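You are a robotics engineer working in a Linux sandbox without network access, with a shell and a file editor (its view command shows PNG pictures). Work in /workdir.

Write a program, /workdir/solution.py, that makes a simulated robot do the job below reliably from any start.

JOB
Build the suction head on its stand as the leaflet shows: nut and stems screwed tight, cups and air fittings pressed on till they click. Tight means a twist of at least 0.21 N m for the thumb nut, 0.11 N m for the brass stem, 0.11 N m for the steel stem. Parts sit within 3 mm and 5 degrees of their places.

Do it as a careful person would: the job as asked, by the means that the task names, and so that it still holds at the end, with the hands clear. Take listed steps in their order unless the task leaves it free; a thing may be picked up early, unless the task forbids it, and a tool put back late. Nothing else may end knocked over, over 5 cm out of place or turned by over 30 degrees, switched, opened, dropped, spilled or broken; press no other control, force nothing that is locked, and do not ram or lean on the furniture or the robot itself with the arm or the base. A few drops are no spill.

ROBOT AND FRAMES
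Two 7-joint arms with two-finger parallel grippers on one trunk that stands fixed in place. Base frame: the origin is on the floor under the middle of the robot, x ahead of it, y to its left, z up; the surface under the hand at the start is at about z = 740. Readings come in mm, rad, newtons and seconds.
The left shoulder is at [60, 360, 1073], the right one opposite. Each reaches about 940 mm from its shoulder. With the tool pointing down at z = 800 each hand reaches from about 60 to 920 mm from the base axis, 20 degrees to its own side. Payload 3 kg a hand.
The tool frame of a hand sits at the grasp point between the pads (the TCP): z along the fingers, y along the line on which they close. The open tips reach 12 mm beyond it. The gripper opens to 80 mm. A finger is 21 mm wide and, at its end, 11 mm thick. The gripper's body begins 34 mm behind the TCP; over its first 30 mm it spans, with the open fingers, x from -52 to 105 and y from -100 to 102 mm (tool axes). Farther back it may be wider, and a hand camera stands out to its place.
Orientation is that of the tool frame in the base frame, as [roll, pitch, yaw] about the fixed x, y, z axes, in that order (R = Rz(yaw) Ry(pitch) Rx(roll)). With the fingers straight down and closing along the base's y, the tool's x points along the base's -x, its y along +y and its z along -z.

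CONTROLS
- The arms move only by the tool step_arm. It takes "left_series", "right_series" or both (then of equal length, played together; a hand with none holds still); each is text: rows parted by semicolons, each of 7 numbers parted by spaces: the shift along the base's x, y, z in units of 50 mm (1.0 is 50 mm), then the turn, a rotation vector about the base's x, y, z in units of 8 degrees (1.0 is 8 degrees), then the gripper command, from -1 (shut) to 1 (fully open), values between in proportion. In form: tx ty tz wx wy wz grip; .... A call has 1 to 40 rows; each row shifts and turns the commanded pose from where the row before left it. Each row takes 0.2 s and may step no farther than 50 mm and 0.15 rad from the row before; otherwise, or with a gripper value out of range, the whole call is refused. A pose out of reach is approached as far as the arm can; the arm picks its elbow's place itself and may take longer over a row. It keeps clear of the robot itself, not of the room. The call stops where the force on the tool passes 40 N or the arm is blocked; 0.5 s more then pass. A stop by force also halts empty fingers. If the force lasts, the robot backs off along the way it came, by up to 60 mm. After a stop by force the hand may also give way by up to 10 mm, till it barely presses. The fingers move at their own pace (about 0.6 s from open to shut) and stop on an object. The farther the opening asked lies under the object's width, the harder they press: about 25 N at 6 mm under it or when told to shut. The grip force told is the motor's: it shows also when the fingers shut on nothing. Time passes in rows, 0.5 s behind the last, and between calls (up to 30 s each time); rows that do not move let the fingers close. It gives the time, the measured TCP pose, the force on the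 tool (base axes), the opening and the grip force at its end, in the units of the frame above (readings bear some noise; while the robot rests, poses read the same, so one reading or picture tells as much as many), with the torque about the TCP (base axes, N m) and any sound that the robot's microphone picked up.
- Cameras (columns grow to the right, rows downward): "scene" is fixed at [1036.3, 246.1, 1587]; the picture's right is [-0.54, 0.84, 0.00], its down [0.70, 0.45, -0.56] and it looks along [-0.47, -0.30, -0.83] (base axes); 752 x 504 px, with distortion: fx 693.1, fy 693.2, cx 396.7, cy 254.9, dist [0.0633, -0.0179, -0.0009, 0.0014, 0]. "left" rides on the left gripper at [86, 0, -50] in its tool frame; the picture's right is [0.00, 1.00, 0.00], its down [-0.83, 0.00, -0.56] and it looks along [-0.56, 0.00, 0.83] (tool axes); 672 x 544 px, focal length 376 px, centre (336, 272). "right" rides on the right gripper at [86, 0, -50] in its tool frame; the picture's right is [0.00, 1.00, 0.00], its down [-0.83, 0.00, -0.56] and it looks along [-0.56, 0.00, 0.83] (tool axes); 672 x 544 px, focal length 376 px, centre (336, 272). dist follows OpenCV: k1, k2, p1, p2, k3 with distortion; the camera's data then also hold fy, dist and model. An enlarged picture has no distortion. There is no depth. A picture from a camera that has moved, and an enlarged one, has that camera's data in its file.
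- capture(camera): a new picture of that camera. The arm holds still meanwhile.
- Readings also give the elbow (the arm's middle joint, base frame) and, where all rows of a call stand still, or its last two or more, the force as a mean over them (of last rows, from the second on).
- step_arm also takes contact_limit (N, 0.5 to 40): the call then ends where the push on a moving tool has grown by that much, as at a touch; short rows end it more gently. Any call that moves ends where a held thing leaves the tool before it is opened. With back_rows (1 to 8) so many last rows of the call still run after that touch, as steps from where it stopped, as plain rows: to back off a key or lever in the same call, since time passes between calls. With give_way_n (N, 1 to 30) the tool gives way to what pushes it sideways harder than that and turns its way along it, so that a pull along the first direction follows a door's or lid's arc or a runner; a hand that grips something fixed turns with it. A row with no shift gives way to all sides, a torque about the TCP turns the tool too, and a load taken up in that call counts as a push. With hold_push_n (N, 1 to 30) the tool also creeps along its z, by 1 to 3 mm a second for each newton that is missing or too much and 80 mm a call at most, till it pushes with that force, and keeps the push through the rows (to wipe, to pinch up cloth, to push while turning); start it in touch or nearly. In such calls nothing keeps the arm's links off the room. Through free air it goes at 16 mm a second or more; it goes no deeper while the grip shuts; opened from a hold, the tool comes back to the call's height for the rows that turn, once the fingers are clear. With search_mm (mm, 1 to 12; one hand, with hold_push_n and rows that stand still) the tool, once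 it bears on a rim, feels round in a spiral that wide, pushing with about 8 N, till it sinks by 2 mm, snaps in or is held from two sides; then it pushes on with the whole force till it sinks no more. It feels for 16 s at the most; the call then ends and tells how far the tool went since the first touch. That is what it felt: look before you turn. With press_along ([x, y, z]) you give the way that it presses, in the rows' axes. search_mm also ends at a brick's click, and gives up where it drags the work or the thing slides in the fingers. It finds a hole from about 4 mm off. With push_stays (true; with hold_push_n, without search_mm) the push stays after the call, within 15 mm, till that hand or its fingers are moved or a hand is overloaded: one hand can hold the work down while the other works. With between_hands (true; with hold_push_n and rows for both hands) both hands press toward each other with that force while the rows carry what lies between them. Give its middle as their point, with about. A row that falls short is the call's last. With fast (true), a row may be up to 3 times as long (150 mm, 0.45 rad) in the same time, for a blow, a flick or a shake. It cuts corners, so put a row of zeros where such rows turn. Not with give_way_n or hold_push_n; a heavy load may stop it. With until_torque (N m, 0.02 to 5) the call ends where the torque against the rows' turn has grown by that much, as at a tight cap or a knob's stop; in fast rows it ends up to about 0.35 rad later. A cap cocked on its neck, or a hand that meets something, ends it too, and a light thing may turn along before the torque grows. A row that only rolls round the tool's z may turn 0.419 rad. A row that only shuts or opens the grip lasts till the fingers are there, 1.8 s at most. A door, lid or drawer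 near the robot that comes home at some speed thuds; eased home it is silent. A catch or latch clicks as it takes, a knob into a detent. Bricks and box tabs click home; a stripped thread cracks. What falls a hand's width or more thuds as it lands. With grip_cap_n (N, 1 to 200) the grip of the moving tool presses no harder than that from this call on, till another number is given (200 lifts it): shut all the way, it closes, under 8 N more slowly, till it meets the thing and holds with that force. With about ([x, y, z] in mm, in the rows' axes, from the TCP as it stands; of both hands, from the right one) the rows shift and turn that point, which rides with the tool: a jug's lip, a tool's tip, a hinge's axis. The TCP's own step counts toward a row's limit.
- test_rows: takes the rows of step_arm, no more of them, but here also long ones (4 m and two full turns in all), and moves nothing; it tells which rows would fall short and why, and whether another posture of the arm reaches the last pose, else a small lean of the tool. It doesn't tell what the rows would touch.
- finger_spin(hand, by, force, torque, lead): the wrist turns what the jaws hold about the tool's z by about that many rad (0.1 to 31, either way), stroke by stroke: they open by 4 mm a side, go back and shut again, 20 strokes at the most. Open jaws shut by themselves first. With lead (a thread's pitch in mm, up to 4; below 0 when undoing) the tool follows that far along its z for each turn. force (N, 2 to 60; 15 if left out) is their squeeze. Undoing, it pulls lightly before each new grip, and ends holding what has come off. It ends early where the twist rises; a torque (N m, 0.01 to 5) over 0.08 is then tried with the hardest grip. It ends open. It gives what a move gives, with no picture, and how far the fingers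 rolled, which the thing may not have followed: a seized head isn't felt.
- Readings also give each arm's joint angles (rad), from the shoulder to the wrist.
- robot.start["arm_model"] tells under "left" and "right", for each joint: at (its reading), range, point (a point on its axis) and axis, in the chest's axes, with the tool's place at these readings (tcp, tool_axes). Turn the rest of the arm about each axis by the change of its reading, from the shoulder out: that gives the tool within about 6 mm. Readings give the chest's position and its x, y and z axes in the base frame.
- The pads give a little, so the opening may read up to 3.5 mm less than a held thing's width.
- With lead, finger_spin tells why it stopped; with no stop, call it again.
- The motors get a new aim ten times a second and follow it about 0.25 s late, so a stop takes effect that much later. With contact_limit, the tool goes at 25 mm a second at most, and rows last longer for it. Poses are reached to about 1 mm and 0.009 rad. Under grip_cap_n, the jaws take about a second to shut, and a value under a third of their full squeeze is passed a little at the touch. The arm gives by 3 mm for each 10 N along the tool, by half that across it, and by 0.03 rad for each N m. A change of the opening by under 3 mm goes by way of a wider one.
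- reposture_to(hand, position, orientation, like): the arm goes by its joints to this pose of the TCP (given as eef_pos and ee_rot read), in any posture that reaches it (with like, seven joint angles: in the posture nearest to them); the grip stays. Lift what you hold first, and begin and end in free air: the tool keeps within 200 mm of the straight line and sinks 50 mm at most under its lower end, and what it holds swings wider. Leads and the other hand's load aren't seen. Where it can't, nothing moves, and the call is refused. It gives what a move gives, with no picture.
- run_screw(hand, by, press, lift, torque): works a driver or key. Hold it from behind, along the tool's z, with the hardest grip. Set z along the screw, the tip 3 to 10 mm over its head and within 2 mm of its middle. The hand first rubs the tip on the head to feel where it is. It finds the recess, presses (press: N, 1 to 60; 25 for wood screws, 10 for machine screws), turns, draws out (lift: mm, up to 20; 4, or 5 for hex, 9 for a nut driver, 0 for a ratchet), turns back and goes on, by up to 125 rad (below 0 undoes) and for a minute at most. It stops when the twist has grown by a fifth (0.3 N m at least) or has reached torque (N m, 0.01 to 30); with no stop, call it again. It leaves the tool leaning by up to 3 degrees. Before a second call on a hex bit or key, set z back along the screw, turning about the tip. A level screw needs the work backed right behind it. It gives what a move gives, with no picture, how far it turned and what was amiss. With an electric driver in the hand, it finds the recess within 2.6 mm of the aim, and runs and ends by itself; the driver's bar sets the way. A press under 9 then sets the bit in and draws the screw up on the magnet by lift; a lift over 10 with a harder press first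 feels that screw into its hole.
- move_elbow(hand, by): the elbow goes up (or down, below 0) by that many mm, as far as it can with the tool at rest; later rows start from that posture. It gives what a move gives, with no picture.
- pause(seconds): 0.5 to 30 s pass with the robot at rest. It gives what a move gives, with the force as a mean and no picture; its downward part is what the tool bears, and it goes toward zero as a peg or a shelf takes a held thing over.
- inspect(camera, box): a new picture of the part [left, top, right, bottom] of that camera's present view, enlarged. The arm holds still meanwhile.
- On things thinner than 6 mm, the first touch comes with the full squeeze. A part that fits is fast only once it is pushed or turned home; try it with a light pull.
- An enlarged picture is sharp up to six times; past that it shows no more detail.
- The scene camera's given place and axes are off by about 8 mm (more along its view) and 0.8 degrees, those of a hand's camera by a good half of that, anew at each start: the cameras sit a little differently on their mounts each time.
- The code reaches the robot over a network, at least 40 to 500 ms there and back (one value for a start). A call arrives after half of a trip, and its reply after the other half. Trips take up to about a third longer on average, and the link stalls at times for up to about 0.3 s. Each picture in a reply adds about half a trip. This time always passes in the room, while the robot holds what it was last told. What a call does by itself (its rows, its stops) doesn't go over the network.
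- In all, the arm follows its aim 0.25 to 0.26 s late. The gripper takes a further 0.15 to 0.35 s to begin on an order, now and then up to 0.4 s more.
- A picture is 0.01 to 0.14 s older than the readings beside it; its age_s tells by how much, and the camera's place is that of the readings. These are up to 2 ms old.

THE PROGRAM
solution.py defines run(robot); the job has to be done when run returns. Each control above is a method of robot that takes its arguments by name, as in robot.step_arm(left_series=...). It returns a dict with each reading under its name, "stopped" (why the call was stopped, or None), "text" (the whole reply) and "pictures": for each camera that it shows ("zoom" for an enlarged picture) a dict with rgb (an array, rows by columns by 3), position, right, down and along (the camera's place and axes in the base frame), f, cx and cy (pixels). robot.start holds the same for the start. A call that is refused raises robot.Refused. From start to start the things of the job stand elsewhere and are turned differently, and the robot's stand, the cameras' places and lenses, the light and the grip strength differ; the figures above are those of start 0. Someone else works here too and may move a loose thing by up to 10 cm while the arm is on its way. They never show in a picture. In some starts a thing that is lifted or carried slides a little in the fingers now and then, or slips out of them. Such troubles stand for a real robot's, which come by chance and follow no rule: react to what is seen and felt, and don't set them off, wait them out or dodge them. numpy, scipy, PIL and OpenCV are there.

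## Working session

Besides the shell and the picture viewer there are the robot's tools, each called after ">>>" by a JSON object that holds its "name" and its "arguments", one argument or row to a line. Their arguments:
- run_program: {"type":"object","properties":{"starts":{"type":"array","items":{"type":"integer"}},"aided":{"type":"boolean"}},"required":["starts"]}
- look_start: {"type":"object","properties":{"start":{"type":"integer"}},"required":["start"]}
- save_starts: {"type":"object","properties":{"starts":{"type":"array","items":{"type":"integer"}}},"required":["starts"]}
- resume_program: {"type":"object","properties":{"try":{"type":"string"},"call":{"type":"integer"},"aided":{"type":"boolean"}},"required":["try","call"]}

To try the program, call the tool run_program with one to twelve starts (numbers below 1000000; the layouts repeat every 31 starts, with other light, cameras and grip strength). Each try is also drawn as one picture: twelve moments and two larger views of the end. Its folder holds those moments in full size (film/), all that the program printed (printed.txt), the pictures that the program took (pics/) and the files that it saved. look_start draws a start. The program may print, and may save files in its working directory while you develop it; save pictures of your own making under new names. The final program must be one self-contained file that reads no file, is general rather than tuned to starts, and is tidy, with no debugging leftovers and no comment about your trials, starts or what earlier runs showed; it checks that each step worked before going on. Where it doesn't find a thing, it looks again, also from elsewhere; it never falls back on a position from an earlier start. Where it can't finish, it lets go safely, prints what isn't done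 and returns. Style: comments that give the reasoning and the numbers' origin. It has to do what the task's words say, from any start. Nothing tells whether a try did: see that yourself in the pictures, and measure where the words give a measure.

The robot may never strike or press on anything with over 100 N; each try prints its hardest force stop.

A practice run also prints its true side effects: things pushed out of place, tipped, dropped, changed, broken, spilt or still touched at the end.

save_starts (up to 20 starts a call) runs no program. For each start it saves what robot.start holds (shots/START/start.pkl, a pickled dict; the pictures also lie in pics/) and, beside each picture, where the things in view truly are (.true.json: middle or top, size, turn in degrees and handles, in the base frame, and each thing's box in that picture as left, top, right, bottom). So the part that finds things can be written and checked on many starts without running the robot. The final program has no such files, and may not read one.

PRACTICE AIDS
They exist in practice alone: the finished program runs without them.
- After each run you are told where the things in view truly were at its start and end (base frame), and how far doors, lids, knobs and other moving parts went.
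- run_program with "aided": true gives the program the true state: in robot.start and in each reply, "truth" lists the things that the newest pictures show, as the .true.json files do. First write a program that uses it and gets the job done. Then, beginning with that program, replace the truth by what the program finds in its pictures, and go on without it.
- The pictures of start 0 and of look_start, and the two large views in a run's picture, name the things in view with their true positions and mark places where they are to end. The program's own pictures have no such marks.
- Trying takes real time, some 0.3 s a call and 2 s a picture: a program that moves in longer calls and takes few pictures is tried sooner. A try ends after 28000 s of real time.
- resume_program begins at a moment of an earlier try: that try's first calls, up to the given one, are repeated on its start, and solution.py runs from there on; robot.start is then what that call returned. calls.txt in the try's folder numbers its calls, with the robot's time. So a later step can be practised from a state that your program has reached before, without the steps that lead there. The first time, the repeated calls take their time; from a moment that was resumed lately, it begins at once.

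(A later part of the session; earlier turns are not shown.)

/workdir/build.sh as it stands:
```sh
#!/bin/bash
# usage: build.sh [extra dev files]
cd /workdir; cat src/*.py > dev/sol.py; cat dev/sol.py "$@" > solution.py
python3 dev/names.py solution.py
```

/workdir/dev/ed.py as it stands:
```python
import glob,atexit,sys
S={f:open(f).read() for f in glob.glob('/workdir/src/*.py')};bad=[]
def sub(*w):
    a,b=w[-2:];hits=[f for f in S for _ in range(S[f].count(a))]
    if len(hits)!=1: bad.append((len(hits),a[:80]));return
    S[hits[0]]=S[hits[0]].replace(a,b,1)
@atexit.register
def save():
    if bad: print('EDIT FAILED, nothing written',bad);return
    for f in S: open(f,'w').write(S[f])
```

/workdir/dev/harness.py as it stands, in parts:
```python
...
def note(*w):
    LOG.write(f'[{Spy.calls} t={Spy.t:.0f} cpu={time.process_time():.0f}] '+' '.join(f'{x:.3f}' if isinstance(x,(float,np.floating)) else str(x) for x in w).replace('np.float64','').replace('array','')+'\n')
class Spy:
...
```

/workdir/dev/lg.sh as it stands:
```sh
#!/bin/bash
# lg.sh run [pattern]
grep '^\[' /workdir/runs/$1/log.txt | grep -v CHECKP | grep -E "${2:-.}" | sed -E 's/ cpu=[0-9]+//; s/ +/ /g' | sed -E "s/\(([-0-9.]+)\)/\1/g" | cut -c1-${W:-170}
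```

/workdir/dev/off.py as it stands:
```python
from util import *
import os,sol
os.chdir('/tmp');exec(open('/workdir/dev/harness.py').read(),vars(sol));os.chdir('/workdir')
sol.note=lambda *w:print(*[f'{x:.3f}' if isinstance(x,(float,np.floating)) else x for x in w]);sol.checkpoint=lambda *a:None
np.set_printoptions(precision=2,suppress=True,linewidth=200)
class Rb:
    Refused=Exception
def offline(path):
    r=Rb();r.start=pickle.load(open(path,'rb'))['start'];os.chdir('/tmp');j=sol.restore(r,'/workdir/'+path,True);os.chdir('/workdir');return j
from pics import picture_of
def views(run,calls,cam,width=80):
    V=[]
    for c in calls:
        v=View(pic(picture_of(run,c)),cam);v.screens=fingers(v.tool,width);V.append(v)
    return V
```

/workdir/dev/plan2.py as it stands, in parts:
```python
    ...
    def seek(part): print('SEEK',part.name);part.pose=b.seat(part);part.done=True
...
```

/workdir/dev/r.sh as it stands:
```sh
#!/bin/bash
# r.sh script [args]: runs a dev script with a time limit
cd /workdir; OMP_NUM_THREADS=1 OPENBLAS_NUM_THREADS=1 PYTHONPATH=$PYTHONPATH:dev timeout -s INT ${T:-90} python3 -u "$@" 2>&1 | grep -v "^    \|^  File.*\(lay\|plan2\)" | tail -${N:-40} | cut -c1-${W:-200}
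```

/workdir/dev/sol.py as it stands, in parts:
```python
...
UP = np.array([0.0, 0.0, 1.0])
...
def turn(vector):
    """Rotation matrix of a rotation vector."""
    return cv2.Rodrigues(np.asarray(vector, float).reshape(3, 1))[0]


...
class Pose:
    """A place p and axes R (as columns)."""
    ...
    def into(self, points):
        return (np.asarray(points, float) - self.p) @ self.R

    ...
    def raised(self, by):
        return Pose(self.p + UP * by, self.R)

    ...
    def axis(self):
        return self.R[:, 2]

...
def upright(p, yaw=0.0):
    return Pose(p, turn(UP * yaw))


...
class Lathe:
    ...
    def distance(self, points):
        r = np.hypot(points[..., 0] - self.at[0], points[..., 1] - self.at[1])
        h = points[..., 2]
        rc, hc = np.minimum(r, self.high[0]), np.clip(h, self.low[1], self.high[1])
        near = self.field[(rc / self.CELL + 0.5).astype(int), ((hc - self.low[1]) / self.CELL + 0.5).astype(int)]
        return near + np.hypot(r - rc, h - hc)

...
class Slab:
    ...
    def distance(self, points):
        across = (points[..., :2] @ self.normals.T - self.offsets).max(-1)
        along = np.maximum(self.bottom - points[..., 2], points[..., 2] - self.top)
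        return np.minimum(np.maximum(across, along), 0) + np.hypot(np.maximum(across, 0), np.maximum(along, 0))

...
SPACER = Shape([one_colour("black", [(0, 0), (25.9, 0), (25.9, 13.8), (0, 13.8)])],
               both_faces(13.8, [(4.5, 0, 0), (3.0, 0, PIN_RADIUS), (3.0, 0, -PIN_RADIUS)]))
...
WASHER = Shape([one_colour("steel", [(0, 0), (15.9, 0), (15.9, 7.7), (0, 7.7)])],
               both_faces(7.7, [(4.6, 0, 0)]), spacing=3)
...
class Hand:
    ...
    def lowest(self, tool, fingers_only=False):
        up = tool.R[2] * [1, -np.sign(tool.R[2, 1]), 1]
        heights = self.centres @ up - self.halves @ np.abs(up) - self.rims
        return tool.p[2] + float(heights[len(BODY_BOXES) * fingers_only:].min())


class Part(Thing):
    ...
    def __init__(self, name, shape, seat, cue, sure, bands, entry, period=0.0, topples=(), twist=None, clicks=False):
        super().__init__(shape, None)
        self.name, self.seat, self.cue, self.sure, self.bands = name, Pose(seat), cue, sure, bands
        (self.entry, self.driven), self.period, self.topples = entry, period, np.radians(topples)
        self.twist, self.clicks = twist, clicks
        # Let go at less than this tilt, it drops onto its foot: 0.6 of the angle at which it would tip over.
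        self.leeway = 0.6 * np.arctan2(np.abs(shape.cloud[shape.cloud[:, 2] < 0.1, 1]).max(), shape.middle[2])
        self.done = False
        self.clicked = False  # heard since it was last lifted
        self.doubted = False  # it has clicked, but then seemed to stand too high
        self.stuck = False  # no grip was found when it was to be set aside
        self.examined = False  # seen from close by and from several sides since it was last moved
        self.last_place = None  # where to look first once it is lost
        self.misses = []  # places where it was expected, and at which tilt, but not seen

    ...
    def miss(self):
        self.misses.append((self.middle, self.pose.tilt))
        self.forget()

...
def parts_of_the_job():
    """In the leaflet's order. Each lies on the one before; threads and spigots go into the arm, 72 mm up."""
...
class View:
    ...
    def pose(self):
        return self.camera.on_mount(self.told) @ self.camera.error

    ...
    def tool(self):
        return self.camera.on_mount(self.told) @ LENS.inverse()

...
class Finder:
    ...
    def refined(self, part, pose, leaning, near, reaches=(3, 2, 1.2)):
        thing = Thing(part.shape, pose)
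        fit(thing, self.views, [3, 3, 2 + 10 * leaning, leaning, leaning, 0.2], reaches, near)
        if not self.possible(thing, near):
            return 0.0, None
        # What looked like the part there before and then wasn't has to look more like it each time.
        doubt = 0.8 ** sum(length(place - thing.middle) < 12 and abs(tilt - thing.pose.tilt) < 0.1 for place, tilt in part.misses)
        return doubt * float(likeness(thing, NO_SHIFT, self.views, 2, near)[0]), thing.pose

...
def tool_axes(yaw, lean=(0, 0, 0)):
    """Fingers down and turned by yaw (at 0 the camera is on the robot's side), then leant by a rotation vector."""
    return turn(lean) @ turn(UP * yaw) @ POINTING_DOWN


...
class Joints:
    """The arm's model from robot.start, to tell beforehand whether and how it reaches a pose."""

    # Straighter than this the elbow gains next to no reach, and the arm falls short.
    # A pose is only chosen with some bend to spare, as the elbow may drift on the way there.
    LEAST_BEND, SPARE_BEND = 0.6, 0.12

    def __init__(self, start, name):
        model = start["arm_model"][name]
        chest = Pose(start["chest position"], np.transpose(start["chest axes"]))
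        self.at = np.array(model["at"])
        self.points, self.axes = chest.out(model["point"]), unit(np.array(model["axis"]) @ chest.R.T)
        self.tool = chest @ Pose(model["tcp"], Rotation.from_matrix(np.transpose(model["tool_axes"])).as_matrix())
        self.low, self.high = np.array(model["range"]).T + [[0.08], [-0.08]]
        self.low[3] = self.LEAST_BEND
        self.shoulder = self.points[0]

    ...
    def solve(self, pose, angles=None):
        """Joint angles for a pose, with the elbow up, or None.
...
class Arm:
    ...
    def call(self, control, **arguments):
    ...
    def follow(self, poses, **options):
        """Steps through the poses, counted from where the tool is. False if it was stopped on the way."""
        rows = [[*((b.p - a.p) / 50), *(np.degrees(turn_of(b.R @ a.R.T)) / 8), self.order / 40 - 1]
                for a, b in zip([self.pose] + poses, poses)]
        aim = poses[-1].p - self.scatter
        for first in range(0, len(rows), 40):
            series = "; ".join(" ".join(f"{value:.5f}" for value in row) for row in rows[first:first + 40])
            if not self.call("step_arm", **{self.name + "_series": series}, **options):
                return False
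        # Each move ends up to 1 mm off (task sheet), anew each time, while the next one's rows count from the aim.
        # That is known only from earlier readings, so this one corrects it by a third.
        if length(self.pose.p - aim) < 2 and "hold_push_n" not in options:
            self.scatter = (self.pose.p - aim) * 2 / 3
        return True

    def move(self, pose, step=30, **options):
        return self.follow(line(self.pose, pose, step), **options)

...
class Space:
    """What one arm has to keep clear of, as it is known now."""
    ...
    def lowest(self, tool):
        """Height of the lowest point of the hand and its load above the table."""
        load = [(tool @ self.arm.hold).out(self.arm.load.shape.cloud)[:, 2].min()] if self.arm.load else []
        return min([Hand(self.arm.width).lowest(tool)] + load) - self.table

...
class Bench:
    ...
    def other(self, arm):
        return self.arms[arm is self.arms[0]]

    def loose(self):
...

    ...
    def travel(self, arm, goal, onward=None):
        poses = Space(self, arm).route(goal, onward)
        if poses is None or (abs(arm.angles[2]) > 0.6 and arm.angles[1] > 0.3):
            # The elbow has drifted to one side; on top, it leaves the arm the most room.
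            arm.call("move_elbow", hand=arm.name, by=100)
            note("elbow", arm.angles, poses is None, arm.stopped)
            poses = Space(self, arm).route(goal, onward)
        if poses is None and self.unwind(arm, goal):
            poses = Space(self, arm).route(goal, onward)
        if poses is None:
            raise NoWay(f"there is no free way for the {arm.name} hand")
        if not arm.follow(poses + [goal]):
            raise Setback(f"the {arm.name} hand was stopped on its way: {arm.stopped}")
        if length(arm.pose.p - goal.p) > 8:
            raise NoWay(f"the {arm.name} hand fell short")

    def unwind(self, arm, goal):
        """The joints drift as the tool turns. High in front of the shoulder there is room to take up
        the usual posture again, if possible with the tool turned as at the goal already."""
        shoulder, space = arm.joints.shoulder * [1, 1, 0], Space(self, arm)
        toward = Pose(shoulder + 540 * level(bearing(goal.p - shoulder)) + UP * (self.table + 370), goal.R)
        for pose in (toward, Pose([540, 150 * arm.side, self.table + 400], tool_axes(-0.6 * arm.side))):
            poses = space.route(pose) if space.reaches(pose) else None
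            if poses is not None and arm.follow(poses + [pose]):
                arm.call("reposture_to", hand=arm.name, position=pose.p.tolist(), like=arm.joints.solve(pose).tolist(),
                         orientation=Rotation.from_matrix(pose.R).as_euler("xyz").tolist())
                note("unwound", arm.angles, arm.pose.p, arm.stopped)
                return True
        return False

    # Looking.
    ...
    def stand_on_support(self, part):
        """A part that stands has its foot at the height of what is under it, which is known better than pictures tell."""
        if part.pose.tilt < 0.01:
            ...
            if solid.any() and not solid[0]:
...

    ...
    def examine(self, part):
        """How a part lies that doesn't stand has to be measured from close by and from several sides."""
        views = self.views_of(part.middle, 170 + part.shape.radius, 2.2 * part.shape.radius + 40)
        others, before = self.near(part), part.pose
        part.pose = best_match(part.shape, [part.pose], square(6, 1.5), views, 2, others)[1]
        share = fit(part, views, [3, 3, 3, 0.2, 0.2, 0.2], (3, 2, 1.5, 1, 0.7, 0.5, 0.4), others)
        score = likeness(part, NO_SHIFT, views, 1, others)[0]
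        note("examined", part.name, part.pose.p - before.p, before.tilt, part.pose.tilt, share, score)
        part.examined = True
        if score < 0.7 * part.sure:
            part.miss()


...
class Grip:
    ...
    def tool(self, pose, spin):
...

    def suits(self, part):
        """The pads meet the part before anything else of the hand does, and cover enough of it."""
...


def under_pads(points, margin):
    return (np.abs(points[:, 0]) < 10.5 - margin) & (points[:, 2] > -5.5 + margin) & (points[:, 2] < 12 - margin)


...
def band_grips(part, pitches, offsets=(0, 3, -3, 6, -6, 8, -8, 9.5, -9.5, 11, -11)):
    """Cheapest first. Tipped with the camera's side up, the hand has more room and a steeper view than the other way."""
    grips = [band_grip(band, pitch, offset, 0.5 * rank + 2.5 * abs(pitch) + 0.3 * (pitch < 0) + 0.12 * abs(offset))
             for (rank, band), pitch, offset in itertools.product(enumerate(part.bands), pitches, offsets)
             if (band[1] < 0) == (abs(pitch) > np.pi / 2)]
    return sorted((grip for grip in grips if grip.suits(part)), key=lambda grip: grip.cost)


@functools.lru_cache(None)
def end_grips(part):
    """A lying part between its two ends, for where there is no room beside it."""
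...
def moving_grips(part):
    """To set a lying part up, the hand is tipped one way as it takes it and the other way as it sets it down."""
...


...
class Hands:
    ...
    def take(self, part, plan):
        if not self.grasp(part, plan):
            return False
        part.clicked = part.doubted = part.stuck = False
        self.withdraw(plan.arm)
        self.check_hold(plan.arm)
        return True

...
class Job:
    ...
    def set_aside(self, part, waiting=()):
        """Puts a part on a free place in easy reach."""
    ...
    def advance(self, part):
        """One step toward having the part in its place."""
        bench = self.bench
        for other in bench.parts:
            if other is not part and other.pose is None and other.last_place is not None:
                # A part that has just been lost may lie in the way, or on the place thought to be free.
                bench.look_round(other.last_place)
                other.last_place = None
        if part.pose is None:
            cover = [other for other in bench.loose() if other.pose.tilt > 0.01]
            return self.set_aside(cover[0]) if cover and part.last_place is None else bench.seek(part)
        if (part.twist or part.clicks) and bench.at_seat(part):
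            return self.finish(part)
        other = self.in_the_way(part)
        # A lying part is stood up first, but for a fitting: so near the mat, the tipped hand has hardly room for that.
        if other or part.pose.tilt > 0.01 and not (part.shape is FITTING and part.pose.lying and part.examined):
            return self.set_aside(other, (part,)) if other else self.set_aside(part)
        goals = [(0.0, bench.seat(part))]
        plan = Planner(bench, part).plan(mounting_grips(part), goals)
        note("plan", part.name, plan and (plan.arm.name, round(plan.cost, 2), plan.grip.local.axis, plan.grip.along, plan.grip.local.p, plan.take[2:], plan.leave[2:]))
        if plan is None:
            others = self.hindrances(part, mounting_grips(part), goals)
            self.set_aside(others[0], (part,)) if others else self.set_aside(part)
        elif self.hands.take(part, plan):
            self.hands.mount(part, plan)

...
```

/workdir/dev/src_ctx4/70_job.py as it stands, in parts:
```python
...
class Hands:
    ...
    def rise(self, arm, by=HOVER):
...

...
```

```bash
cd /workdir; T=200 dev/r.sh dev/f13.py | head -22; dev/lg.sh 042_start124 | sed -n '/^\[25[0-9]/,$p' | head -30
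```

```text
[-2.78 -1.65 -2.78  0.6  -2.78 -0.5  -3.57] [2.78 1.65 2.78 2.96 2.78 3.04 2.  ]
256 [0.43 0.08 0.22 2.58 0.14 0.6  0.56] [387.5  96.5 863. ] upright [0.56 0.08 0.09 2.58 0.15 0.6  0.55]
258 [0.23 0.29 0.23 2.54 1.26 0.71 0.49] [396.  106.7 807.6] upright [ 0.5   0.29 -0.04  2.53  1.31  0.78  0.46]
260 [0.23 0.44 0.23 2.48 1.32 0.65 0.38] [396.8 108.6 761.9] upright [0.43 0.43 0.03 2.47 1.38 0.73 0.36]
261 [0.23 0.46 0.23 2.47 1.32 0.65 0.37] [396.5 108.1 757. ] upright [0.42 0.45 0.04 2.47 1.38 0.72 0.35]
262 [0.23 0.46 0.23 2.47 1.32 0.65 0.37] [396.4 108.1 757. ] upright [0.42 0.45 0.04 2.47 1.38 0.72 0.35]
263 [0.23 0.46 0.23 2.47 1.32 0.65 0.37] [396.4 108.1 757. ] upright [0.42 0.45 0.04 2.47 1.38 0.72 0.35]
264 [0.23 0.29 0.23 2.54 1.24 0.7  0.5 ] [397.4 106.3 808.5] upright [ 0.5   0.29 -0.04  2.53  1.3   0.77  0.48]
265 [ 2.15  0.81 -0.96  2.41  2.88 -0.08  1.68] [345.6  84.9 807.5] upright [ 0.41  0.21  0.4   2.68 -1.96  0.58 -0.47]
266 [ 2.09  0.93 -0.86  2.37  2.88  0.    1.77] [350.2  83.8 763.1] upright [ 0.59  0.36  0.22  2.6  -2.09  0.61 -0.32]
267 [ 2.1   0.96 -0.85  2.36  2.88  0.01  1.8 ] [349.6  83.4 757.4] upright [ 0.61  0.38  0.21  2.6  -2.1   0.63 -0.3 ]
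268 [ 2.1   0.96 -0.85  2.36  2.88  0.01  1.8 ] [349.6  83.4 757.4] upright [ 0.61  0.38  0.21  2.6  -2.1   0.63 -0.3 ]
269 [ 2.16  0.82 -0.95  2.42  2.81 -0.07  1.77] [349.2  84.2 808.3] upright [ 0.42  0.21  0.39  2.67 -1.97  0.58 -0.47]
sim [ 2.17  0.82 -0.94  2.42  2.78 -0.07  1.8 ]
039_start125 j1 1.234 j3 0.929 j5 1.115 j6 0.246
039_start126 j1 1.045 j3 0.92 j5 1.529 j6 0.222
039_start127 j1 1.04 j3 0.916 j5 1.154 j6 0.264
039_start128 j1 1.211 j3 1.37 j5 1.737 j6 0.201
039_start129 j1 1.227 j3 0.88 j5 1.354 j6 0.333
039_start131 j1 2.239 j3 2.538 j5 1.801 j6 -0.04
039_start133 j1 1.459 j3 0.717 j5 2.248 j6 0.134
039_start134 j1 1.283 j3 0.932 j5 0.965 j6 0.251
[251 t=938] search black cup 0.547 [396.84 107.66 746.46] 1.131
[257 t=951] examined black cup [-0.11 0.05 0.27] 1.131 1.118 0.727 0.509
[257 t=951] aside black cup 8 None
[257 t=951] aside black cup 8 None
[257 t=951] aside black cup 24 None
[257 t=951] aside black cup 24 None
[257 t=951] aside black cup 16 ('left', 8.38, ([-0.96, 0. , 0.28]), ([9.5, 0. , 5.1]), ([348.13, 84.01, 747.87]), 1.19, 0.0, (42.6, ([ 0., 0., 50.])))
[259 t=977] sight black cup [0.13 0.03 0. ] -0.001 0.812 0.545
[262 t=985] width 28.700 28.600 [-0.29 0.75 -0.51] 5
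[263 t=987] width 27.500 28.600 [-0.29 0.75 -0.51] 200
[267 t=1000] put down black cup [ 0.92 -0.61 -0.72] [-0.8 0. 0.4] True
[270 t=1006] elbow [ 2.16 0.82 -0.95 2.42 2.81 -0.07 1.77] True None
[271 t=1010] elbow [ 2.16 0.82 -0.95 2.42 2.81 -0.07 1.77] True None
[272 t=1014] elbow [ 2.16 0.82 -0.95 2.42 2.81 -0.07 1.77] True None
[273 t=1019] elbow [ 2.16 0.82 -0.95 2.42 2.81 -0.07 1.77] True None
[274 t=1024] elbow [ 2.16 0.82 -0.95 2.42 2.81 -0.07 1.77] True None
[275 t=1029] elbow [ 2.16 0.82 -0.95 2.42 2.81 -0.07 1.77] True None
[276 t=1034] elbow [ 2.16 0.82 -0.95 2.42 2.81 -0.07 1.77] True None
[277 t=1038] elbow [ 2.16 0.82 -0.95 2.42 2.81 -0.07 1.77] True None
[277 t=1038] SETBACK the right camera doesn't get to see the stand
[278 t=1043] elbow [ 2.16 0.82 -0.95 2.42 2.81 -0.07 1.77] True None
[279 t=1048] elbow [ 2.16 0.82 -0.95 2.42 2.81 -0.07 1.77] True None
[280 t=1053] elbow [ 2.16 0.82 -0.95 2.42 2.81 -0.07 1.77] True None
[281 t=1058] elbow [ 2.16 0.82 -0.95 2.42 2.81 -0.07 1.77] True None
[282 t=1062] elbow [ 2.16 0.82 -0.95 2.42 2.81 -0.07 1.77] True None
[283 t=1066] elbow [ 2.16 0.82 -0.95 2.42 2.81 -0.07 1.77] True None
[284 t=1070] elbow [ 2.16 0.82 -0.95 2.42 2.81 -0.07 1.77] True None
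[285 t=1075] elbow [ 2.16 0.82 -0.95 2.42 2.81 -0.07 1.77] True None
[285 t=1075] SETBACK the right camera doesn't get to see the stand
[286 t=1080] elbow [ 2.16 0.82 -0.95 2.42 2.81 -0.07 1.77] True None
```

```bash
cd /workdir; dev/lg.sh 042_start147 | grep -v "search\|hold\|head" | head -60; ls runs/042_start147/*.pkl | head -30
```

```text
[18 t=22] stand 0.842
[18 t=22] leaflet 0.860 [ 741.86 -112.08 740.6 ] -2.234
[28 t=48] calibrated left 0.804 [590.48 166.25 739.96] -2.356 [ 0.45 -0.35 -0.53 0.24] [ 2.27 -3.5 1.95]
[28 t=48] plan tool flange ('left', 0.06, ([ 0., 0., -1.]), 0, ([ 0., 0., 38.]), (21.8, ([ 0., 0., 50.])), (21.8, ([ 0., 0., 50.])))
[30 t=79] sight tool flange [-0.03 0.1 -0. ] 0.007 0.831 0.580
[33 t=86] width 7.100 7.800 [ 0.35 -0.29 -0.35] 200
[39 t=99] lower tool flange [ 0.02 -0.17 -0.38] [-0.2 0.6 1.2] False
[44 t=104] sight tool flange [ 0.2 0.18 -0. ] -0.000 0.886 0.507
[44 t=104] plan spacer ('left', 0.13, ([ 0., 0., -1.]), 0, ([ 0. , 0. , 14.5]), (65.8, ([ 0., 0., 61.])), (65.8, ([ 0., 0., 61.])))
[46 t=112] sight spacer [-0.83 0.42 -0. ] 0.003 0.828 0.557
[49 t=120] width 51.000 51.800 [-0.15 0.04 -0.22] 200
[57 t=140] lower spacer [-0.7 -0.64 -0.4 ] [0.3 0.3 2.3] False
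[62 t=146] sight spacer [-0.36 -0.65 -0. ] 0.024 0.887 0.399
[62 t=146] plan tool arm ('left', 0.18, ([ 0., 0., -1.]), 67, ([ 0. , 0. , 13.3]), (59.181000000000004, ([ 0., 0., 50.])), (59.181000000000004, ([ 0., 0., 50.])))
[65 t=153] sight tool arm [-0.19 0.42 -0. ] 0.000 0.973 0.649
[68 t=162] width 44.500 45.181 [ 0.41 0.13 -1.01] 200
[75 t=174] stud [-0.14 0.05 -0.47] -0.001 0.844
[79 t=182] dip [-0.71 -0.49 27.95] [ 0.28 0.3 -0.01] False
[81 t=186] lower tool arm [0.18 0.49 0.06] [ 0.7 -0.7 -1.8] True
[87 t=191] sight tool arm [ 0.46 0.99 -0. ] 0.000 0.916 0.623
[93 t=208] examined washer [-4.22 -1.04 2.97] 1.750 1.733 0.316 0.330
[115 t=256] elbow [ 0.26 0.65 0.46 1.11 -0.44 1.24 -2.42] False None
[121 t=270] examined washer [-3.96 1.95 -4.08] 1.397 1.414 0.305 0.330
[148 t=349] examined washer [-5.61 0.81 1.53] 1.860 1.873 0.169 0.246
[175 t=431] examined washer [-0.6 3.82 -1.05] 1.853 1.778 0.140 0.243
[202 t=490] examined washer [ 0.4 -2.9 -0.9] 1.571 1.415 0.147 0.285
[214 t=525] examined washer [-6.23 -4.62 -0.3 ] 1.562 1.419 0.380 0.378
[214 t=525] aside washer 8 None
[214 t=525] aside washer 8 None
[214 t=525] aside washer 24 None
[214 t=525] aside washer 24 ('left', 3.65, ([ 0.89, 0. , -0.45]), ([ 0. , 0. , 16.1]), ([661.24, 275.99, 751.36]), 0.8, 0.0, (45.8, ([ 0., 0., 50.])))
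[216 t=534] sight washer [-5.81 1.83 0. ] 0.019 0.145 0.276
[216 t=534] SETBACK the washer isn't where it should be
[227 t=564] elbow [ 1.13 0.32 -0.68 2.32 0.12 0.67 -1.05] False None
[229 t=568] examined washer [ 3.88 -7. -2.77] 1.608 1.568 0.188 0.324
[230 t=571] elbow [ 1.1 0.33 -0.69 2.29 0.43 0.77 0.37] False None
[241 t=599] elbow [ 0.76 0.49 -0.37 1.97 0.06 0.8 -1. ] False None
[243 t=602] examined washer [-9.12 4.16 -0.96] 1.528 1.334 0.412 0.309
[255 t=638] examined orange cup [-0.42 0.09 0.21] 1.355 1.353 0.812 0.650
[255 t=638] aside orange cup 8 ('left', 3.36, ([-0.75, 0. , -0.66]), ([ 0. , 0. , 31.9]), ([648. , 292. , 739.96]), 0.0, 0.0, (37.8, ([ 0., 0., 50.])))
[257 t=646] sight orange cup [-0.23 0.32 -0. ] 0.005 1.000 0.643
[260 t=655] width 22.800 23.800 [-0.23 0.58 0.34] 5
[261 t=656] width 21.600 23.800 [-0.23 0.58 0.34] 200
[266 t=670] put down orange cup [ 0.38 -0.69 0.94] [ 0.1 -0.3 0.2] True
[269 t=674] sight orange cup [ 1.13 -0.51 0. ] -0.000 1.000 0.642
[272 t=683] elbow [ 0.86 0.3 -0.5 2.33 0.37 0.7 0.4 ] False None
[276 t=692] examined washer [-0.59 -1.7 -5.29] 0.302 0.006 0.888 0.584
[276 t=692] plan washer None
[276 t=692] aside washer 8 None
[276 t=692] aside washer 8 None
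[276 t=692] shove washer None
[282 t=716] examined brass stem [-0.13 0.16 -0.54] 1.588 1.557 0.649 0.550
[282 t=716] plan washer None
[282 t=716] aside washer 8 None
[282 t=716] aside washer 8 None
[282 t=716] shove washer None
[282 t=716] aside brass stem 8 ('left', 5.58, ([-0.93, 0. , -0.36]), ([ 6. , 0. , 36.5]), ([376. , 4. , 739.96]), 0.0, 0.0, (35.6, ([ 0., 0., 50.])))
[284 t=734] sight brass stem [ 1.19 -0.49 0. ] 0.008 0.835 0.511
[287 t=744] width 21.500 21.600 [ 0.01 -0.15 -0.38] 5
[288 t=745] width 20.300 21.600 [ 0.11 -0.15 -0.38] 200
runs/042_start147/state_114.pkl
runs/042_start147/state_121.pkl
runs/042_start147/state_142.pkl
runs/042_start147/state_148.pkl
runs/042_start147/state_169.pkl
runs/042_start147/state_175.pkl
runs/042_start147/state_196.pkl
runs/042_start147/state_202.pkl
runs/042_start147/state_208.pkl
runs/042_start147/state_214.pkl
runs/042_start147/state_216.pkl
runs/042_start147/state_222.pkl
runs/042_start147/state_229.pkl
runs/042_start147/state_236.pkl
runs/042_start147/state_243.pkl
runs/042_start147/state_249.pkl
runs/042_start147/state_255.pkl
runs/042_start147/state_269.pkl
runs/042_start147/state_276.pkl
runs/042_start147/state_28.pkl
runs/042_start147/state_282.pkl
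runs/042_start147/state_297.pkl
runs/042_start147/state_304.pkl
runs/042_start147/state_312.pkl
runs/042_start147/state_315.pkl
runs/042_start147/state_321.pkl
runs/042_start147/state_328.pkl
runs/042_start147/state_335.pkl
runs/042_start147/state_341.pkl
runs/042_start147/state_347.pkl
```

```bash
cd /workdir; dev/lg.sh 042_start147 | grep -v "search\|hold\|head" | sed -n '60,100p'; cp -r src dev/src_ctx10
```

```text
[288 t=745] width 20.300 21.600 [ 0.11 -0.15 -0.38] 200
[291 t=751] elbow [-0.18 0.39 0.72 2.73 0.57 -0.27 -0.89] False None
[294 t=762] put down brass stem [-0.51 0.59 -0.96] [-0.1 0. 0.1] True
[297 t=767] sight brass stem [-0.3 -0.48 -0. ] -0.000 0.629 0.524
[297 t=767] plan washer None
[297 t=767] aside washer 8 None
[297 t=767] aside washer 8 None
[297 t=767] shove washer None
[297 t=767] SETBACK there is no way to grip the washer
[298 t=785] elbow [ 1.31 0.77 -0.2 1.78 -0.55 1.62 -0.46] False None
[304 t=799] plan washer ('left', 1.69, ([-0.43, 0. , -0.9 ]), 0, ([ 0. , 0. , 16.67]), (45.8, ([ 0., 0., 50.])), (45.8, ([ 0., 0., 50.])))
[307 t=815] sight washer [ 0.22 -0.45 -0. ] 0.000 0.935 0.520
[310 t=823] width 28.600 31.800 [ 0.47 0.55 -1.19] 200
[313 t=830] >> heard: thud, thud
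[315 t=834] SETBACK the washer has slipped
[326 t=864] elbow [ 0.8 0.51 -0.45 1.95 0.12 0.81 -1.04] False None
[328 t=868] examined washer [-7.45 0.25 -1.45] 1.479 1.304 0.400 0.299
[329 t=870] elbow [ 0.84 0.55 -0.54 1.91 0.47 0.93 0.38] False None
[341 t=914] examined washer [-6.13 -3.48 -1.51] 1.351 1.245 0.340 0.336
[353 t=946] examined washer [ 7.06 -1.79 -7.02] 1.427 1.286 0.235 0.354
[364 t=976] elbow [ 0.57 0.46 -0.17 1.97 -0.07 0.8 -0.92] False None
[366 t=979] examined washer [-8.63 4.5 1.13] 1.597 1.769 0.381 0.342
[378 t=1025] examined washer [ 7.17 -1.35 -3.92] 1.770 1.926 0.265 0.347
[389 t=1052] elbow [ 0.83 0.51 -0.46 1.96 0.13 0.81 -1.05] False None
[391 t=1056] examined washer [-10.09 3.38 -2.11] 1.496 1.353 0.373 0.324
[392 t=1059] elbow [ 0.49 0.48 -0.14 1.93 0.21 0.86 0.54] False None
[404 t=1105] examined washer [-5.75 -2.96 0.29] 1.351 1.250 0.357 0.374
[404 t=1105] aside washer 8 ('left', 1.79, ([-0.3 , 0. , -0.96]), ([ 0. , 0. , 15.87]), ([632. , 19.99, 739.96]), 0.0, 0.0, (45.8, ([ 0., 0., 50.])))
[406 t=1116] sight washer [ 0.06 3.05 -0. ] 0.005 0.336 0.325
[406 t=1116] SETBACK the washer isn't where it should be
```

```bash
cd /workdir; for r in runs/03[0-9]_* runs/04*; do grep -H "examined" $r/log.txt 2>/dev/null; done | sed -E 's#runs/##; s#/log.txt:\[([0-9]+) t=[0-9]+ cpu=[0-9]+\]# \1#; s/\[[^]]*\]//' | awk '{print $(NF-1), $NF, $0}' | sort -n | awk '$1<0.66' | cut -c13- | grep -v 042_start147 | head -50; sed -n 1,178p src/35_search.py
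```

```text
038_start93 207 examined steel stem  1.579 1.579 0.000 0.000
037_start91 705 examined black cup  0.685 0.677 0.122 0.204
039_start136 299 examined spacer  1.702 1.744 0.140 0.244
037_start91 732 examined black cup  0.683 0.569 0.142 0.213
039_start136 132 examined spacer  1.655 1.620 0.155 0.190
036_start47 287 examined outer air fitting  2.540 2.559 0.186 0.127
036_start52 439 examined outer air fitting  3.005 3.038 0.186 0.221
038_start93 228 examined steel stem  0.610 0.688 0.200 0.251
039_start136 332 examined spacer  1.592 1.597 0.232 0.279
036_start54 128 examined washer  1.694 1.676 0.249 0.382
038_start102 452 examined outer air fitting  1.807 1.856 0.277 0.200
036_start52 394 examined outer air fitting  2.542 2.523 0.286 0.305
036_start49 592 examined outer air fitting  1.819 1.765 0.303 0.226
036_start49 619 examined outer air fitting  1.816 1.827 0.313 0.249
039_start136 272 examined spacer  1.702 1.676 0.327 0.279
039_start136 104 examined spacer  1.546 1.511 0.357 0.266
036_start54 116 examined washer  1.738 1.769 0.367 0.350
036_start52 187 examined outer air fitting  0.617 0.470 0.368 0.434
037_start91 563 examined black cup  1.073 0.938 0.429 0.316
038_start99 322 examined steel stem  1.650 1.626 0.576 0.509
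038_start99 297 examined steel stem  1.622 1.626 0.576 0.524
036_start55 234 examined steel stem  1.647 1.571 0.609 0.547
038_start100 68 examined brass stem  1.596 1.581 0.628 0.474
039_start131 68 examined brass stem  1.589 1.568 0.631 0.503
042_start141 225 examined brass stem  1.563 1.579 0.643 0.511
036_start54 238 examined brass stem  1.586 1.572 0.655 0.527
def fit_with_camera(thing, views, freedom, camera, others=()):
    """A camera may be off by more than the thing's edges lie apart, so the fit is begun from several sides."""
    first, best = thing.pose, (0.0, thing.pose, Pose())
    for shift in ((0, 0, 0), (7, 0, 0), (-7, 0, 0), (0, 7, 0), (0, -7, 0), (0, 0, 7), (0, 0, -7)):
        thing.pose, camera.error = first, Pose(shift)
        share = fit(thing, views, freedom, (10, 7, 5, 3, 2, 1.5, 1), others, [camera])
        best = max(best, (share, thing.pose, camera.error), key=lambda match: match[0])
        if share > 0.8:
            break
    share, thing.pose, camera.error = best
    return share


def ramp(value, zero, one):
    return np.clip((value - zero) / (one - zero), 0, 1)


def mat_colour(rgb):
    """The mat's colour in a picture, or None if little of it shows. It is the one large green area."""
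    a, b = np.log((rgb[..., 0] + 4) / (rgb[..., 1] + 4)), np.log((rgb[..., 2] + 4) / (rgb[..., 1] + 4))
    green = (a + b < -0.27) & (a < -0.05) & (b < 0.08) & (a > -0.55) & (rgb[..., 1] > 40)
    return np.median(rgb[green], axis=0) if green.mean() > 0.05 else None


class Sketch:
    """A picture made smaller and turned into evidence, from 0 to 1, for edges and for colours."""

    WAYS = 8

    def __init__(self, view, shrink):
        self.shrink = shrink
        rgb = cv2.resize(view.rgb, None, fx=1 / shrink, fy=1 / shrink, interpolation=cv2.INTER_AREA)
        self.size = np.array(rgb.shape[1::-1])
        light = cv2.blur(rgb.mean(2), (3, 3))[..., None] + 30
        dx, dy = (cv2.Sobel(rgb, cv2.CV_32F, *order) / (4 * light) for order in ((1, 0), (0, 1)))
        slopes = np.array([np.linalg.norm(dx * np.cos(a) + dy * np.sin(a), axis=2)
                           for a in np.arange(self.WAYS) * np.pi / self.WAYS], np.float32)
        slopes /= slopes + 0.12
        # An edge that crosses the model's edge speaks against it.
        self.edges = (slopes - 0.6 * np.roll(slopes, self.WAYS // 2, 0)).astype(np.float16)
        self.busy = slopes.max(0)
        # Beside white, the mat has 0.78 of the red and 0.915 of the blue: that undoes the colour cast.
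        plain = (rgb / view.camera.cast * [0.78, 1, 0.915] + 0.05).astype(np.float32)
        a, b = np.log(plain[..., 0] / plain[..., 1]), np.log(plain[..., 2] / plain[..., 1])
        light, yellowness = plain.mean(2), -b / np.maximum(a, 0.05)
        neutral = ramp(a, -0.19, -0.1) * ramp(a, 0.3, 0.18) * ramp(np.abs(b), 0.35, 0.22)
        self.colours = {
            "mat": ramp(a, -0.1, -0.17) * ramp(b, 0.1, 0.02) * ramp(b, -0.35, -0.25),
            "blue": ramp(b - a, 0.4, 0.65) * ramp(b, 0.05, 0.2),
            "red": ramp(a, 0.2, 0.45) * ramp(yellowness, 0.4, 0.2),
            "orange": ramp(a, 0.15, 0.3) * ramp(yellowness, 0.12, 0.3) * ramp(yellowness, 2.2, 1.5),
            "brass": ramp(b, -0.25, -0.45) * ramp(yellowness, 1.4, 2.2),
            "black": np.maximum(neutral * ramp(light, 0.85, 0.5), ramp(light, 0.36, 0.24) * ramp(a, 0.4, 0.2)),
            "slate": neutral * ramp(light, 1.3, 1.0) * ramp(light, 0.25, 0.4),
            "steel": neutral * ramp(light, 0.1, 0.3),
            "grey": neutral * ramp(light, 0.65, 0.9),
            "pale": neutral * ramp(light, 0.8, 1.1)}
        self.colours = {name: (255 * evidence).astype(np.uint8) for name, evidence in self.colours.items()}
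        self.open = np.ones(rgb.shape[:2], np.uint8)
        for screen in view.screens:
            hull = cv2.convexHull((view.pixels(screen.cloud) / shrink).astype(np.int32))
            cv2.fillConvexPoly(self.open, hull, 0)

    def colour(self, name):
        return self.colours[name] / np.float32(255)

    def cells(self, pixels, moves=0):
        """Row and column of full-size pixels."""
        cells = ((pixels.astype(np.float32) + 0.5 + moves) / self.shrink).astype(np.int32)
        return np.clip(cells[..., 1], 0, self.size[1] - 1), np.clip(cells[..., 0], 0, self.size[0] - 1)


def sketch(view, point, step):
    """The view's sketch in which a pixel is about two thirds of a search step (mm) at the point."""
    grade = max(0, round(2 * np.log2(view.scale(point) * step / 1.5)))
    if grade not in view.sketches:
        view.sketches[grade] = Sketch(view, 2 ** (grade / 2))
    return view.sketches[grade]


NO_SHIFT = np.zeros((1, 3))


def likeness(thing, shifts, views, step, others=(), past_fingers=False):
    """How much the views look like the thing, shifted by each of the shifts: 0 to about 0.8.
    Views in which a finger covers the place are left out, unless it is looked for between the fingers."""
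    total, count = np.zeros(len(shifts)), np.zeros(len(shifts))
    for view in views:
        spots, eye = view.pixels(thing.middle + shifts), view.pose.p
        seen = view.holds(spots, min(8, thing.shape.radius) * view.scale(thing.middle))
        drawn = sketch(view, thing.middle, step)
        if not past_fingers:
            seen &= drawn.open[drawn.cells(spots)] > 0
        if not seen.any():
            continue
        moves = (spots[seen] - view.pixels(thing.middle))[:, None].astype(np.float32)
        points, tangents, faces, colours = thing.shape.look(thing.pose.into(eye))
        points, tangents, faces = thing.pose.out(points), tangents @ thing.pose.R.T, thing.pose.out(faces)
        covers = [*others, *view.screens * past_fingers]
        edge, face = (in_sight(some, eye, covers) & view.holds(view.pixels(some)) for some in (points, faces))
        face &= colours != "any"
        if edge.sum() < 10:
            continue
        normals = view.normals(points[edge], tangents[edge])
        ways = np.round(np.arctan2(normals[:, 1], normals[:, 0]) * Sketch.WAYS / np.pi).astype(int) % Sketch.WAYS
        edges = drawn.edges[(ways, *drawn.cells(view.pixels(points[edge]), moves))].mean(1, dtype=np.float32)
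        paint = sum(drawn.colours[colour][drawn.cells(view.pixels(faces[face & (colours == colour)]), moves)].sum(1)
                    for colour in set(colours[face])) / max(255 * face.sum(), 1)
        # Edges alone are everywhere, so they count in full only where the colour is right too.
        weight = min(1, 0.1 + 1.5 * edge.mean())
        total[seen] += weight * (np.maximum(edges, 0) * (0.3 + 0.7 * paint) + 0.2 * paint)
        count[seen] += weight
    return total / (count + 0.2)


def square(reach, step):
    """Level shifts on a grid."""
    line = np.arange(-round(reach / step), round(reach / step) + 1) * step
    return np.array([(x, y, 0.0) for x in line for y in line])


def best_match(shape, poses, shifts, views, step, others=(), past_fingers=False):
    """The best of all poses with all shifts, as (likeness, pose)."""
    best = (-1.0, None)
    for pose in poses:
        scores = likeness(Thing(shape, pose), shifts, views, step, others, past_fingers)
        if scores.max() > best[0]:
            best = (float(scores.max()), pose.shifted(shifts[scores.argmax()]))
    return best


class Chart:
    """The bench from above, on a grid that covers all that the hands can reach."""

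    CELL = 2.0
    X, Y = np.arange(200, 1060, CELL), np.arange(-620, 620, CELL)
    GRID = np.stack(np.meshgrid(X, Y, [0.0], indexing="ij"), -1)[:, :, 0]

    @classmethod
    def layers(cls, views, colour, height):
        """For each view, the evidence for a colour at that height; masked where the view doesn't show the place."""
        layers = []
        for view in views:
            drawn = sketch(view, view.pose.out([0, 0, view.pose.p[2] - height]), 2.5)
            lens = np.array([[view.f, 0, view.centre[0]], [0, view.f, view.centre[1]], [0, 0, drawn.shrink]])
            corner = view.pose.into([cls.X[0], cls.Y[0], height])
            mapping = lens @ np.column_stack([view.pose.R[1] * cls.CELL, view.pose.R[0] * cls.CELL, corner])
            shown, evidence = (cv2.warpPerspective(image, mapping, (len(cls.Y), len(cls.X)),
                                                   flags=cv2.INTER_LINEAR | cv2.WARP_INVERSE_MAP)
                               for image in (drawn.open, drawn.colour(colour)))
            layers.append(np.ma.masked_array(evidence, shown == 0))
        return np.ma.array(layers)

    @classmethod
    def colour(cls, views, colour, height):
        """What lies at that height shows in every view; a thing at another height in some only."""
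        layers = cls.layers(views, colour, height)
        return (layers.mean(0) + layers.min(0)).filled(0) / 2

    @classmethod
    def peaks(cls, chart, size, least, most):
        """The middles of patches of about that size that stand out from their surroundings, best first."""
        smooth = np.subtract(*(share * cv2.GaussianBlur(chart.astype(np.float32), (0, 0), spread * size / cls.CELL)
                               for share, spread in ((1, 0.3), (0.7, 0.8))))
        tops = np.argwhere((smooth >= ndimage.maximum_filter(smooth, max(3, round(size / cls.CELL)))) & (smooth > least))
        tops = tops[np.argsort(-smooth[tuple(tops.T)])]
        spots = []
        for top in tops:
            if len(spots) < most and all(length(cls.GRID[tuple(top)] - spot) > size / 2 for spot in spots):
                spots.append(cls.GRID[tuple(top)])
        return spots

    @classmethod
    def cells(cls, points):
        cells = np.round((points[..., :2] - [cls.X[0], cls.Y[0]]) / cls.CELL).astype(int)
        return np.clip(cells[..., 0], 0, len(cls.X) - 1), np.clip(cells[..., 1], 0, len(cls.Y) - 1)
```

```bash
cd /workdir/dev; cat > e.py <<'EOF'
from ed import *
# wound-up wrist
sub('''                return False
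        angles = self.arm.joints.solve(onward, angles) if onward else angles
''','''                return False
        if abs(angles[4]) > max(Joints.MOST_TWIST, abs(self.arm.angles[4]) + 0.1):
            return False
        angles = self.arm.joints.solve(onward, angles) if onward else angles
''')
sub('''    LEAST_BEND, SPARE_BEND = 0.6, 0.12
''','''    LEAST_BEND, SPARE_BEND = 0.6, 0.12
    # The forearm's joint ends at 2.86 rad. With less than a quarter of a right angle left, the hand can hardly turn.
    MOST_TWIST = 2.45
''')
sub('''        if poses is None and self.unwind(arm, goal):
''','''        if poses is None and (self.unwind(arm, goal) or self.rise(arm) and self.unwind(arm, goal)):
''')
sub('''    def unwind(self, arm, goal):''','''    def rise(self, arm):
        """The last way out for an arm that is wound up: straight up as far as it gets, and there into the usual posture."""
        height = self.table + 370 - arm.pose.p[2]
        if height < 20 or arm.hover is not None:
            return False
        arm.move(arm.pose.raised(height), 20, contact_limit=8)
        note("risen", arm.angles, arm.pose.p, arm.stopped)
        # While the posture changes, the tool may sink by 50 mm (task sheet) and swing over the finished head.
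        return Space(self, arm).lowest(arm.pose) > 220 and self.reposture(arm, self.waiting_place(arm))

    def waiting_place(self, arm):
        return Pose([540, 150 * arm.side, self.table + 400], tool_axes(-0.6 * arm.side))

    def reposture(self, arm, pose):
        arm.call("reposture_to", hand=arm.name, position=pose.p.tolist(), like=arm.joints.solve(pose).tolist(),
                 orientation=Rotation.from_matrix(pose.R).as_euler("xyz").tolist())
        note("unwound", arm.angles, arm.pose.p, arm.stopped)
        return True

    def unwind(self, arm, goal):''')
sub('''        for pose in (toward, Pose([540, 150 * arm.side, self.table + 400], tool_axes(-0.6 * arm.side))):''',
    '''        for pose in (toward, self.waiting_place(arm)):''')
sub('''                arm.call("reposture_to", hand=arm.name, position=pose.p.tolist(), like=arm.joints.solve(pose).tolist(),
                         orientation=Rotation.from_matrix(pose.R).as_euler("xyz").tolist())
                note("unwound", arm.angles, arm.pose.p, arm.stopped)
                return True
        return False
''','''                return self.reposture(arm, pose)
        return False
''')
# examine
sub('''        if score < 0.7 * part.sure:
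            part.miss()
''','''        if score < 0.7 * part.sure or share < 0.48:
            part.miss()
        elif part.pose.tilt < 0.03:
            part.pose = upright(part.pose.p, part.pose.yaw)
            self.stand_on_support(part)
''')
# hidden part
sub('''        self.examined = False  # seen from''','''        self.lifted = False  # it has been in a hand
        self.examined = False  # seen from''')
sub('''        part.clicked = part.doubted = part.stuck = False
''','''        part.lifted, part.clicked, part.doubted, part.stuck = True, False, False, False
''')
sub('''            if other is not part and other.pose is None and other.last_place is not None:''',
    '''            if other.pose is None and other.last_place is not None and not (other is part and part.lifted):''')
sub('''            cover = [other for other in bench.loose() if other.pose.tilt > 0.01]
            return self.set_aside(cover[0]) if cover and part.last_place is None else bench.seek(part)
''','''            # A part that hasn't shown yet may be hidden by one that lies across it.
            cover = [other for other in bench.loose() if other.pose.tilt > 0.01 and not (other.lifted or other.stuck)]
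            return self.set_aside(cover[0]) if cover and not part.lifted else bench.seek(part)
''')
sub('''        return doubt * float(''','''        if part.shape in (WASHER, SPACER) and thing.pose.lying:
            doubt *= 0.8  # a disc seldom stays on its rim, while many a grey edge looks like one that does
        return doubt * float(''')
# pad coverage
sub('''

def under_pads(points, margin):''','''
    def depth(self, part):
        """How far inside the pads' outline they meet the part."""
        plumb = [self.along, self.width / 2 - 1.2, 0] + UP * np.arange(0, 20, 0.2)[:, None]
        x, _, z = self.tool(Pose(), 0).into(plumb[part.shape.distance(plumb) < 0]).T
        return np.minimum(10.5 - np.abs(x), 12 - z).max()


def under_pads(points, margin):''')
sub('''    return sorted((grip for grip in grips if grip.suits(part)), key=lambda grip: grip.cost)


@functools.lru_cache(None)
def end_grips''','''    # A thin part that the pads meet with their last 2 mm slips out; 5 mm hold it safely.
    grips = [grip for grip in grips if grip.suits(part) and not (grip.thin and grip.depth(part) < 2.5)]
    for grip in grips:
        grip.cost += 0.8 * max(0.0, 5 - grip.depth(part)) if grip.thin else 0.0
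    return sorted(grips, key=lambda grip: grip.cost)


@functools.lru_cache(None)
def end_grips''')
EOF
python3 e.py; cd ..; ./build.sh dev/harness.py; cat > dev/g1.py <<'EOF'
from plan2 import *
P=parts_of_the_job()
for k in (3,2):
    p=P[k];p.pose=Pose()
    print(p.name,[(round(np.arcsin(g.local.axis[0]),2),g.along,g.local.p[0],round(g.depth(p),1),round(g.cost,1)) for g in moving_grips(p)][:40])
EOF
W=3000 dev/r.sh dev/g1.py | sed 's/np.float64//g'
```

```text
washer [((0.0), 0, (0.0), (6.3), 0.0), ((0.0), 0, (3.0), (6.3), 0.4), ((0.0), 0, (-3.0), (6.3), 0.4), ((-0.15), 0, (0.0), (4.9), (0.4)), ((0.15), 0, (0.0), (4.9), (0.7)), ((-0.15), 0, (-3.0), (5.4), 0.7), ((0.15), 0, (3.0), (5.4), 1.0), ((-0.3), 0, (-3.0), (5.0), (1.1)), ((0.0), 0, (6.0), (4.5), (1.1)), ((0.0), 0, (-6.0), (4.5), (1.1)), ((-0.15), 0, (3.0), (4.5), (1.1)), ((0.3), 0, (3.0), (5.0), (1.4)), ((0.15), 0, (-3.0), (4.5), (1.4)), ((-0.3), 0, (0.0), (4.1), (1.5)), ((0.3), 0, (0.0), (4.1), (1.8)), ((-0.15), 0, (6.0), (4.0), (1.9)), ((-0.45), 0, (0.0), (3.8), (2.1)), ((0.15), 0, (-6.0), (4.0), (2.2)), ((-0.6), 0, (0.0), (4.1), (2.2)), ((-0.15), 0, (-6.0), (3.5), (2.3)), ((0.45), 0, (0.0), (3.8), (2.4)), ((-0.45), 0, (-3.0), (3.9), (2.4)), ((-0.15), 0, (8.0), (3.7), (2.4)), ((-0.3), 0, (3.0), (3.2), (2.5)), ((0.15), 0, (6.0), (3.5), (2.6)), ((0.45), 0, (3.0), (3.9), (2.7)), ((0.15), 0, (-8.0), (3.7), (2.7)), ((-0.75), 0, (0.0), (3.9), (2.7)), ((0.3), 0, (-3.0), (3.2), (2.8)), ((0.0), 0, (8.0), (2.5), (3.0)), ((0.0), 0, (-8.0), (2.5), (3.0)), ((-0.45), 0, (3.0), (2.5), (3.5)), ((-0.9), 0, (3.0), (3.8), (3.6)), ((-0.9), 0, (0.0), (3.1), (3.7)), ((-0.6), 0, (-3.0), (2.6), (3.7)), ((0.45), 0, (-3.0), (2.5), (3.8)), ((-0.75), 0, (3.0), (2.9), (3.9))]
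tool arm [((0.0), 67, (0.0), (8.1), 0.0), ((0.0), 67, (3.0), (7.5), 0.4), ((0.0), 67, (-3.0), (7.5), 0.4), ((-0.15), 67, (0.0), (6.7), 0.4), ((0.0), 77, (0.0), (8.1), 0.5), ((0.15), 67, (0.0), (6.7), 0.7), ((-0.15), 67, (3.0), (6.3), 0.7), ((-0.15), 67, (-3.0), (6.7), 0.7), ((-0.3), 67, (0.0), (5.8), 0.8), ((0.0), 77, (3.0), (7.5), 0.9), ((0.0), 77, (-3.0), (7.5), 0.9), ((-0.15), 77, (0.0), (6.7), 0.9), ((0.0), 57, (0.0), (8.1), 1.0), ((0.15), 67, (3.0), (6.7), 1.0), ((0.15), 67, (-3.0), (6.3), 1.0), ((0.3), 67, (0.0), (5.8), 1.1), ((-0.15), 67, (6.0), (5.4), 1.1), ((-0.3), 67, (-3.0), (5.7), 1.1), ((0.0), 67, (6.0), (4.5), (1.1)), ((0.0), 67, (-6.0), (4.5), (1.1)), ((-0.45), 67, (0.0), (5.5), 1.1), ((-0.3), 67, (3.0), (4.9), (1.2)), ((0.15), 77, (0.0), (6.7), 1.2), ((-0.15), 77, (3.0), (6.3), 1.2), ((-0.15), 77, (-3.0), (6.7), 1.2), ((-0.3), 77, (0.0), (5.8), 1.2), ((0.0), 57, (3.0), (7.5), 1.4), ((0.0), 57, (-3.0), (7.5), 1.4), ((-0.15), 57, (0.0), (6.7), 1.4), ((0.15), 67, (-6.0), (5.4), 1.4), ((0.3), 67, (3.0), (5.7), 1.4), ((0.45), 67, (0.0), (5.5), 1.4), ((0.3), 67, (-3.0), (4.9), (1.5)), ((-0.6), 67, (0.0), (5.6), 1.5), ((0.0), 88, (0.0), (8.1), 1.5), ((0.15), 77, (3.0), (6.7), 1.5), ((0.15), 77, (-3.0), (6.3), 1.5), ((0.3), 77, (0.0), (5.8), 1.6), ((-0.15), 77, (6.0), (5.4), 1.6), ((-0.3), 77, (-3.0), (5.7), 1.6)]
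```

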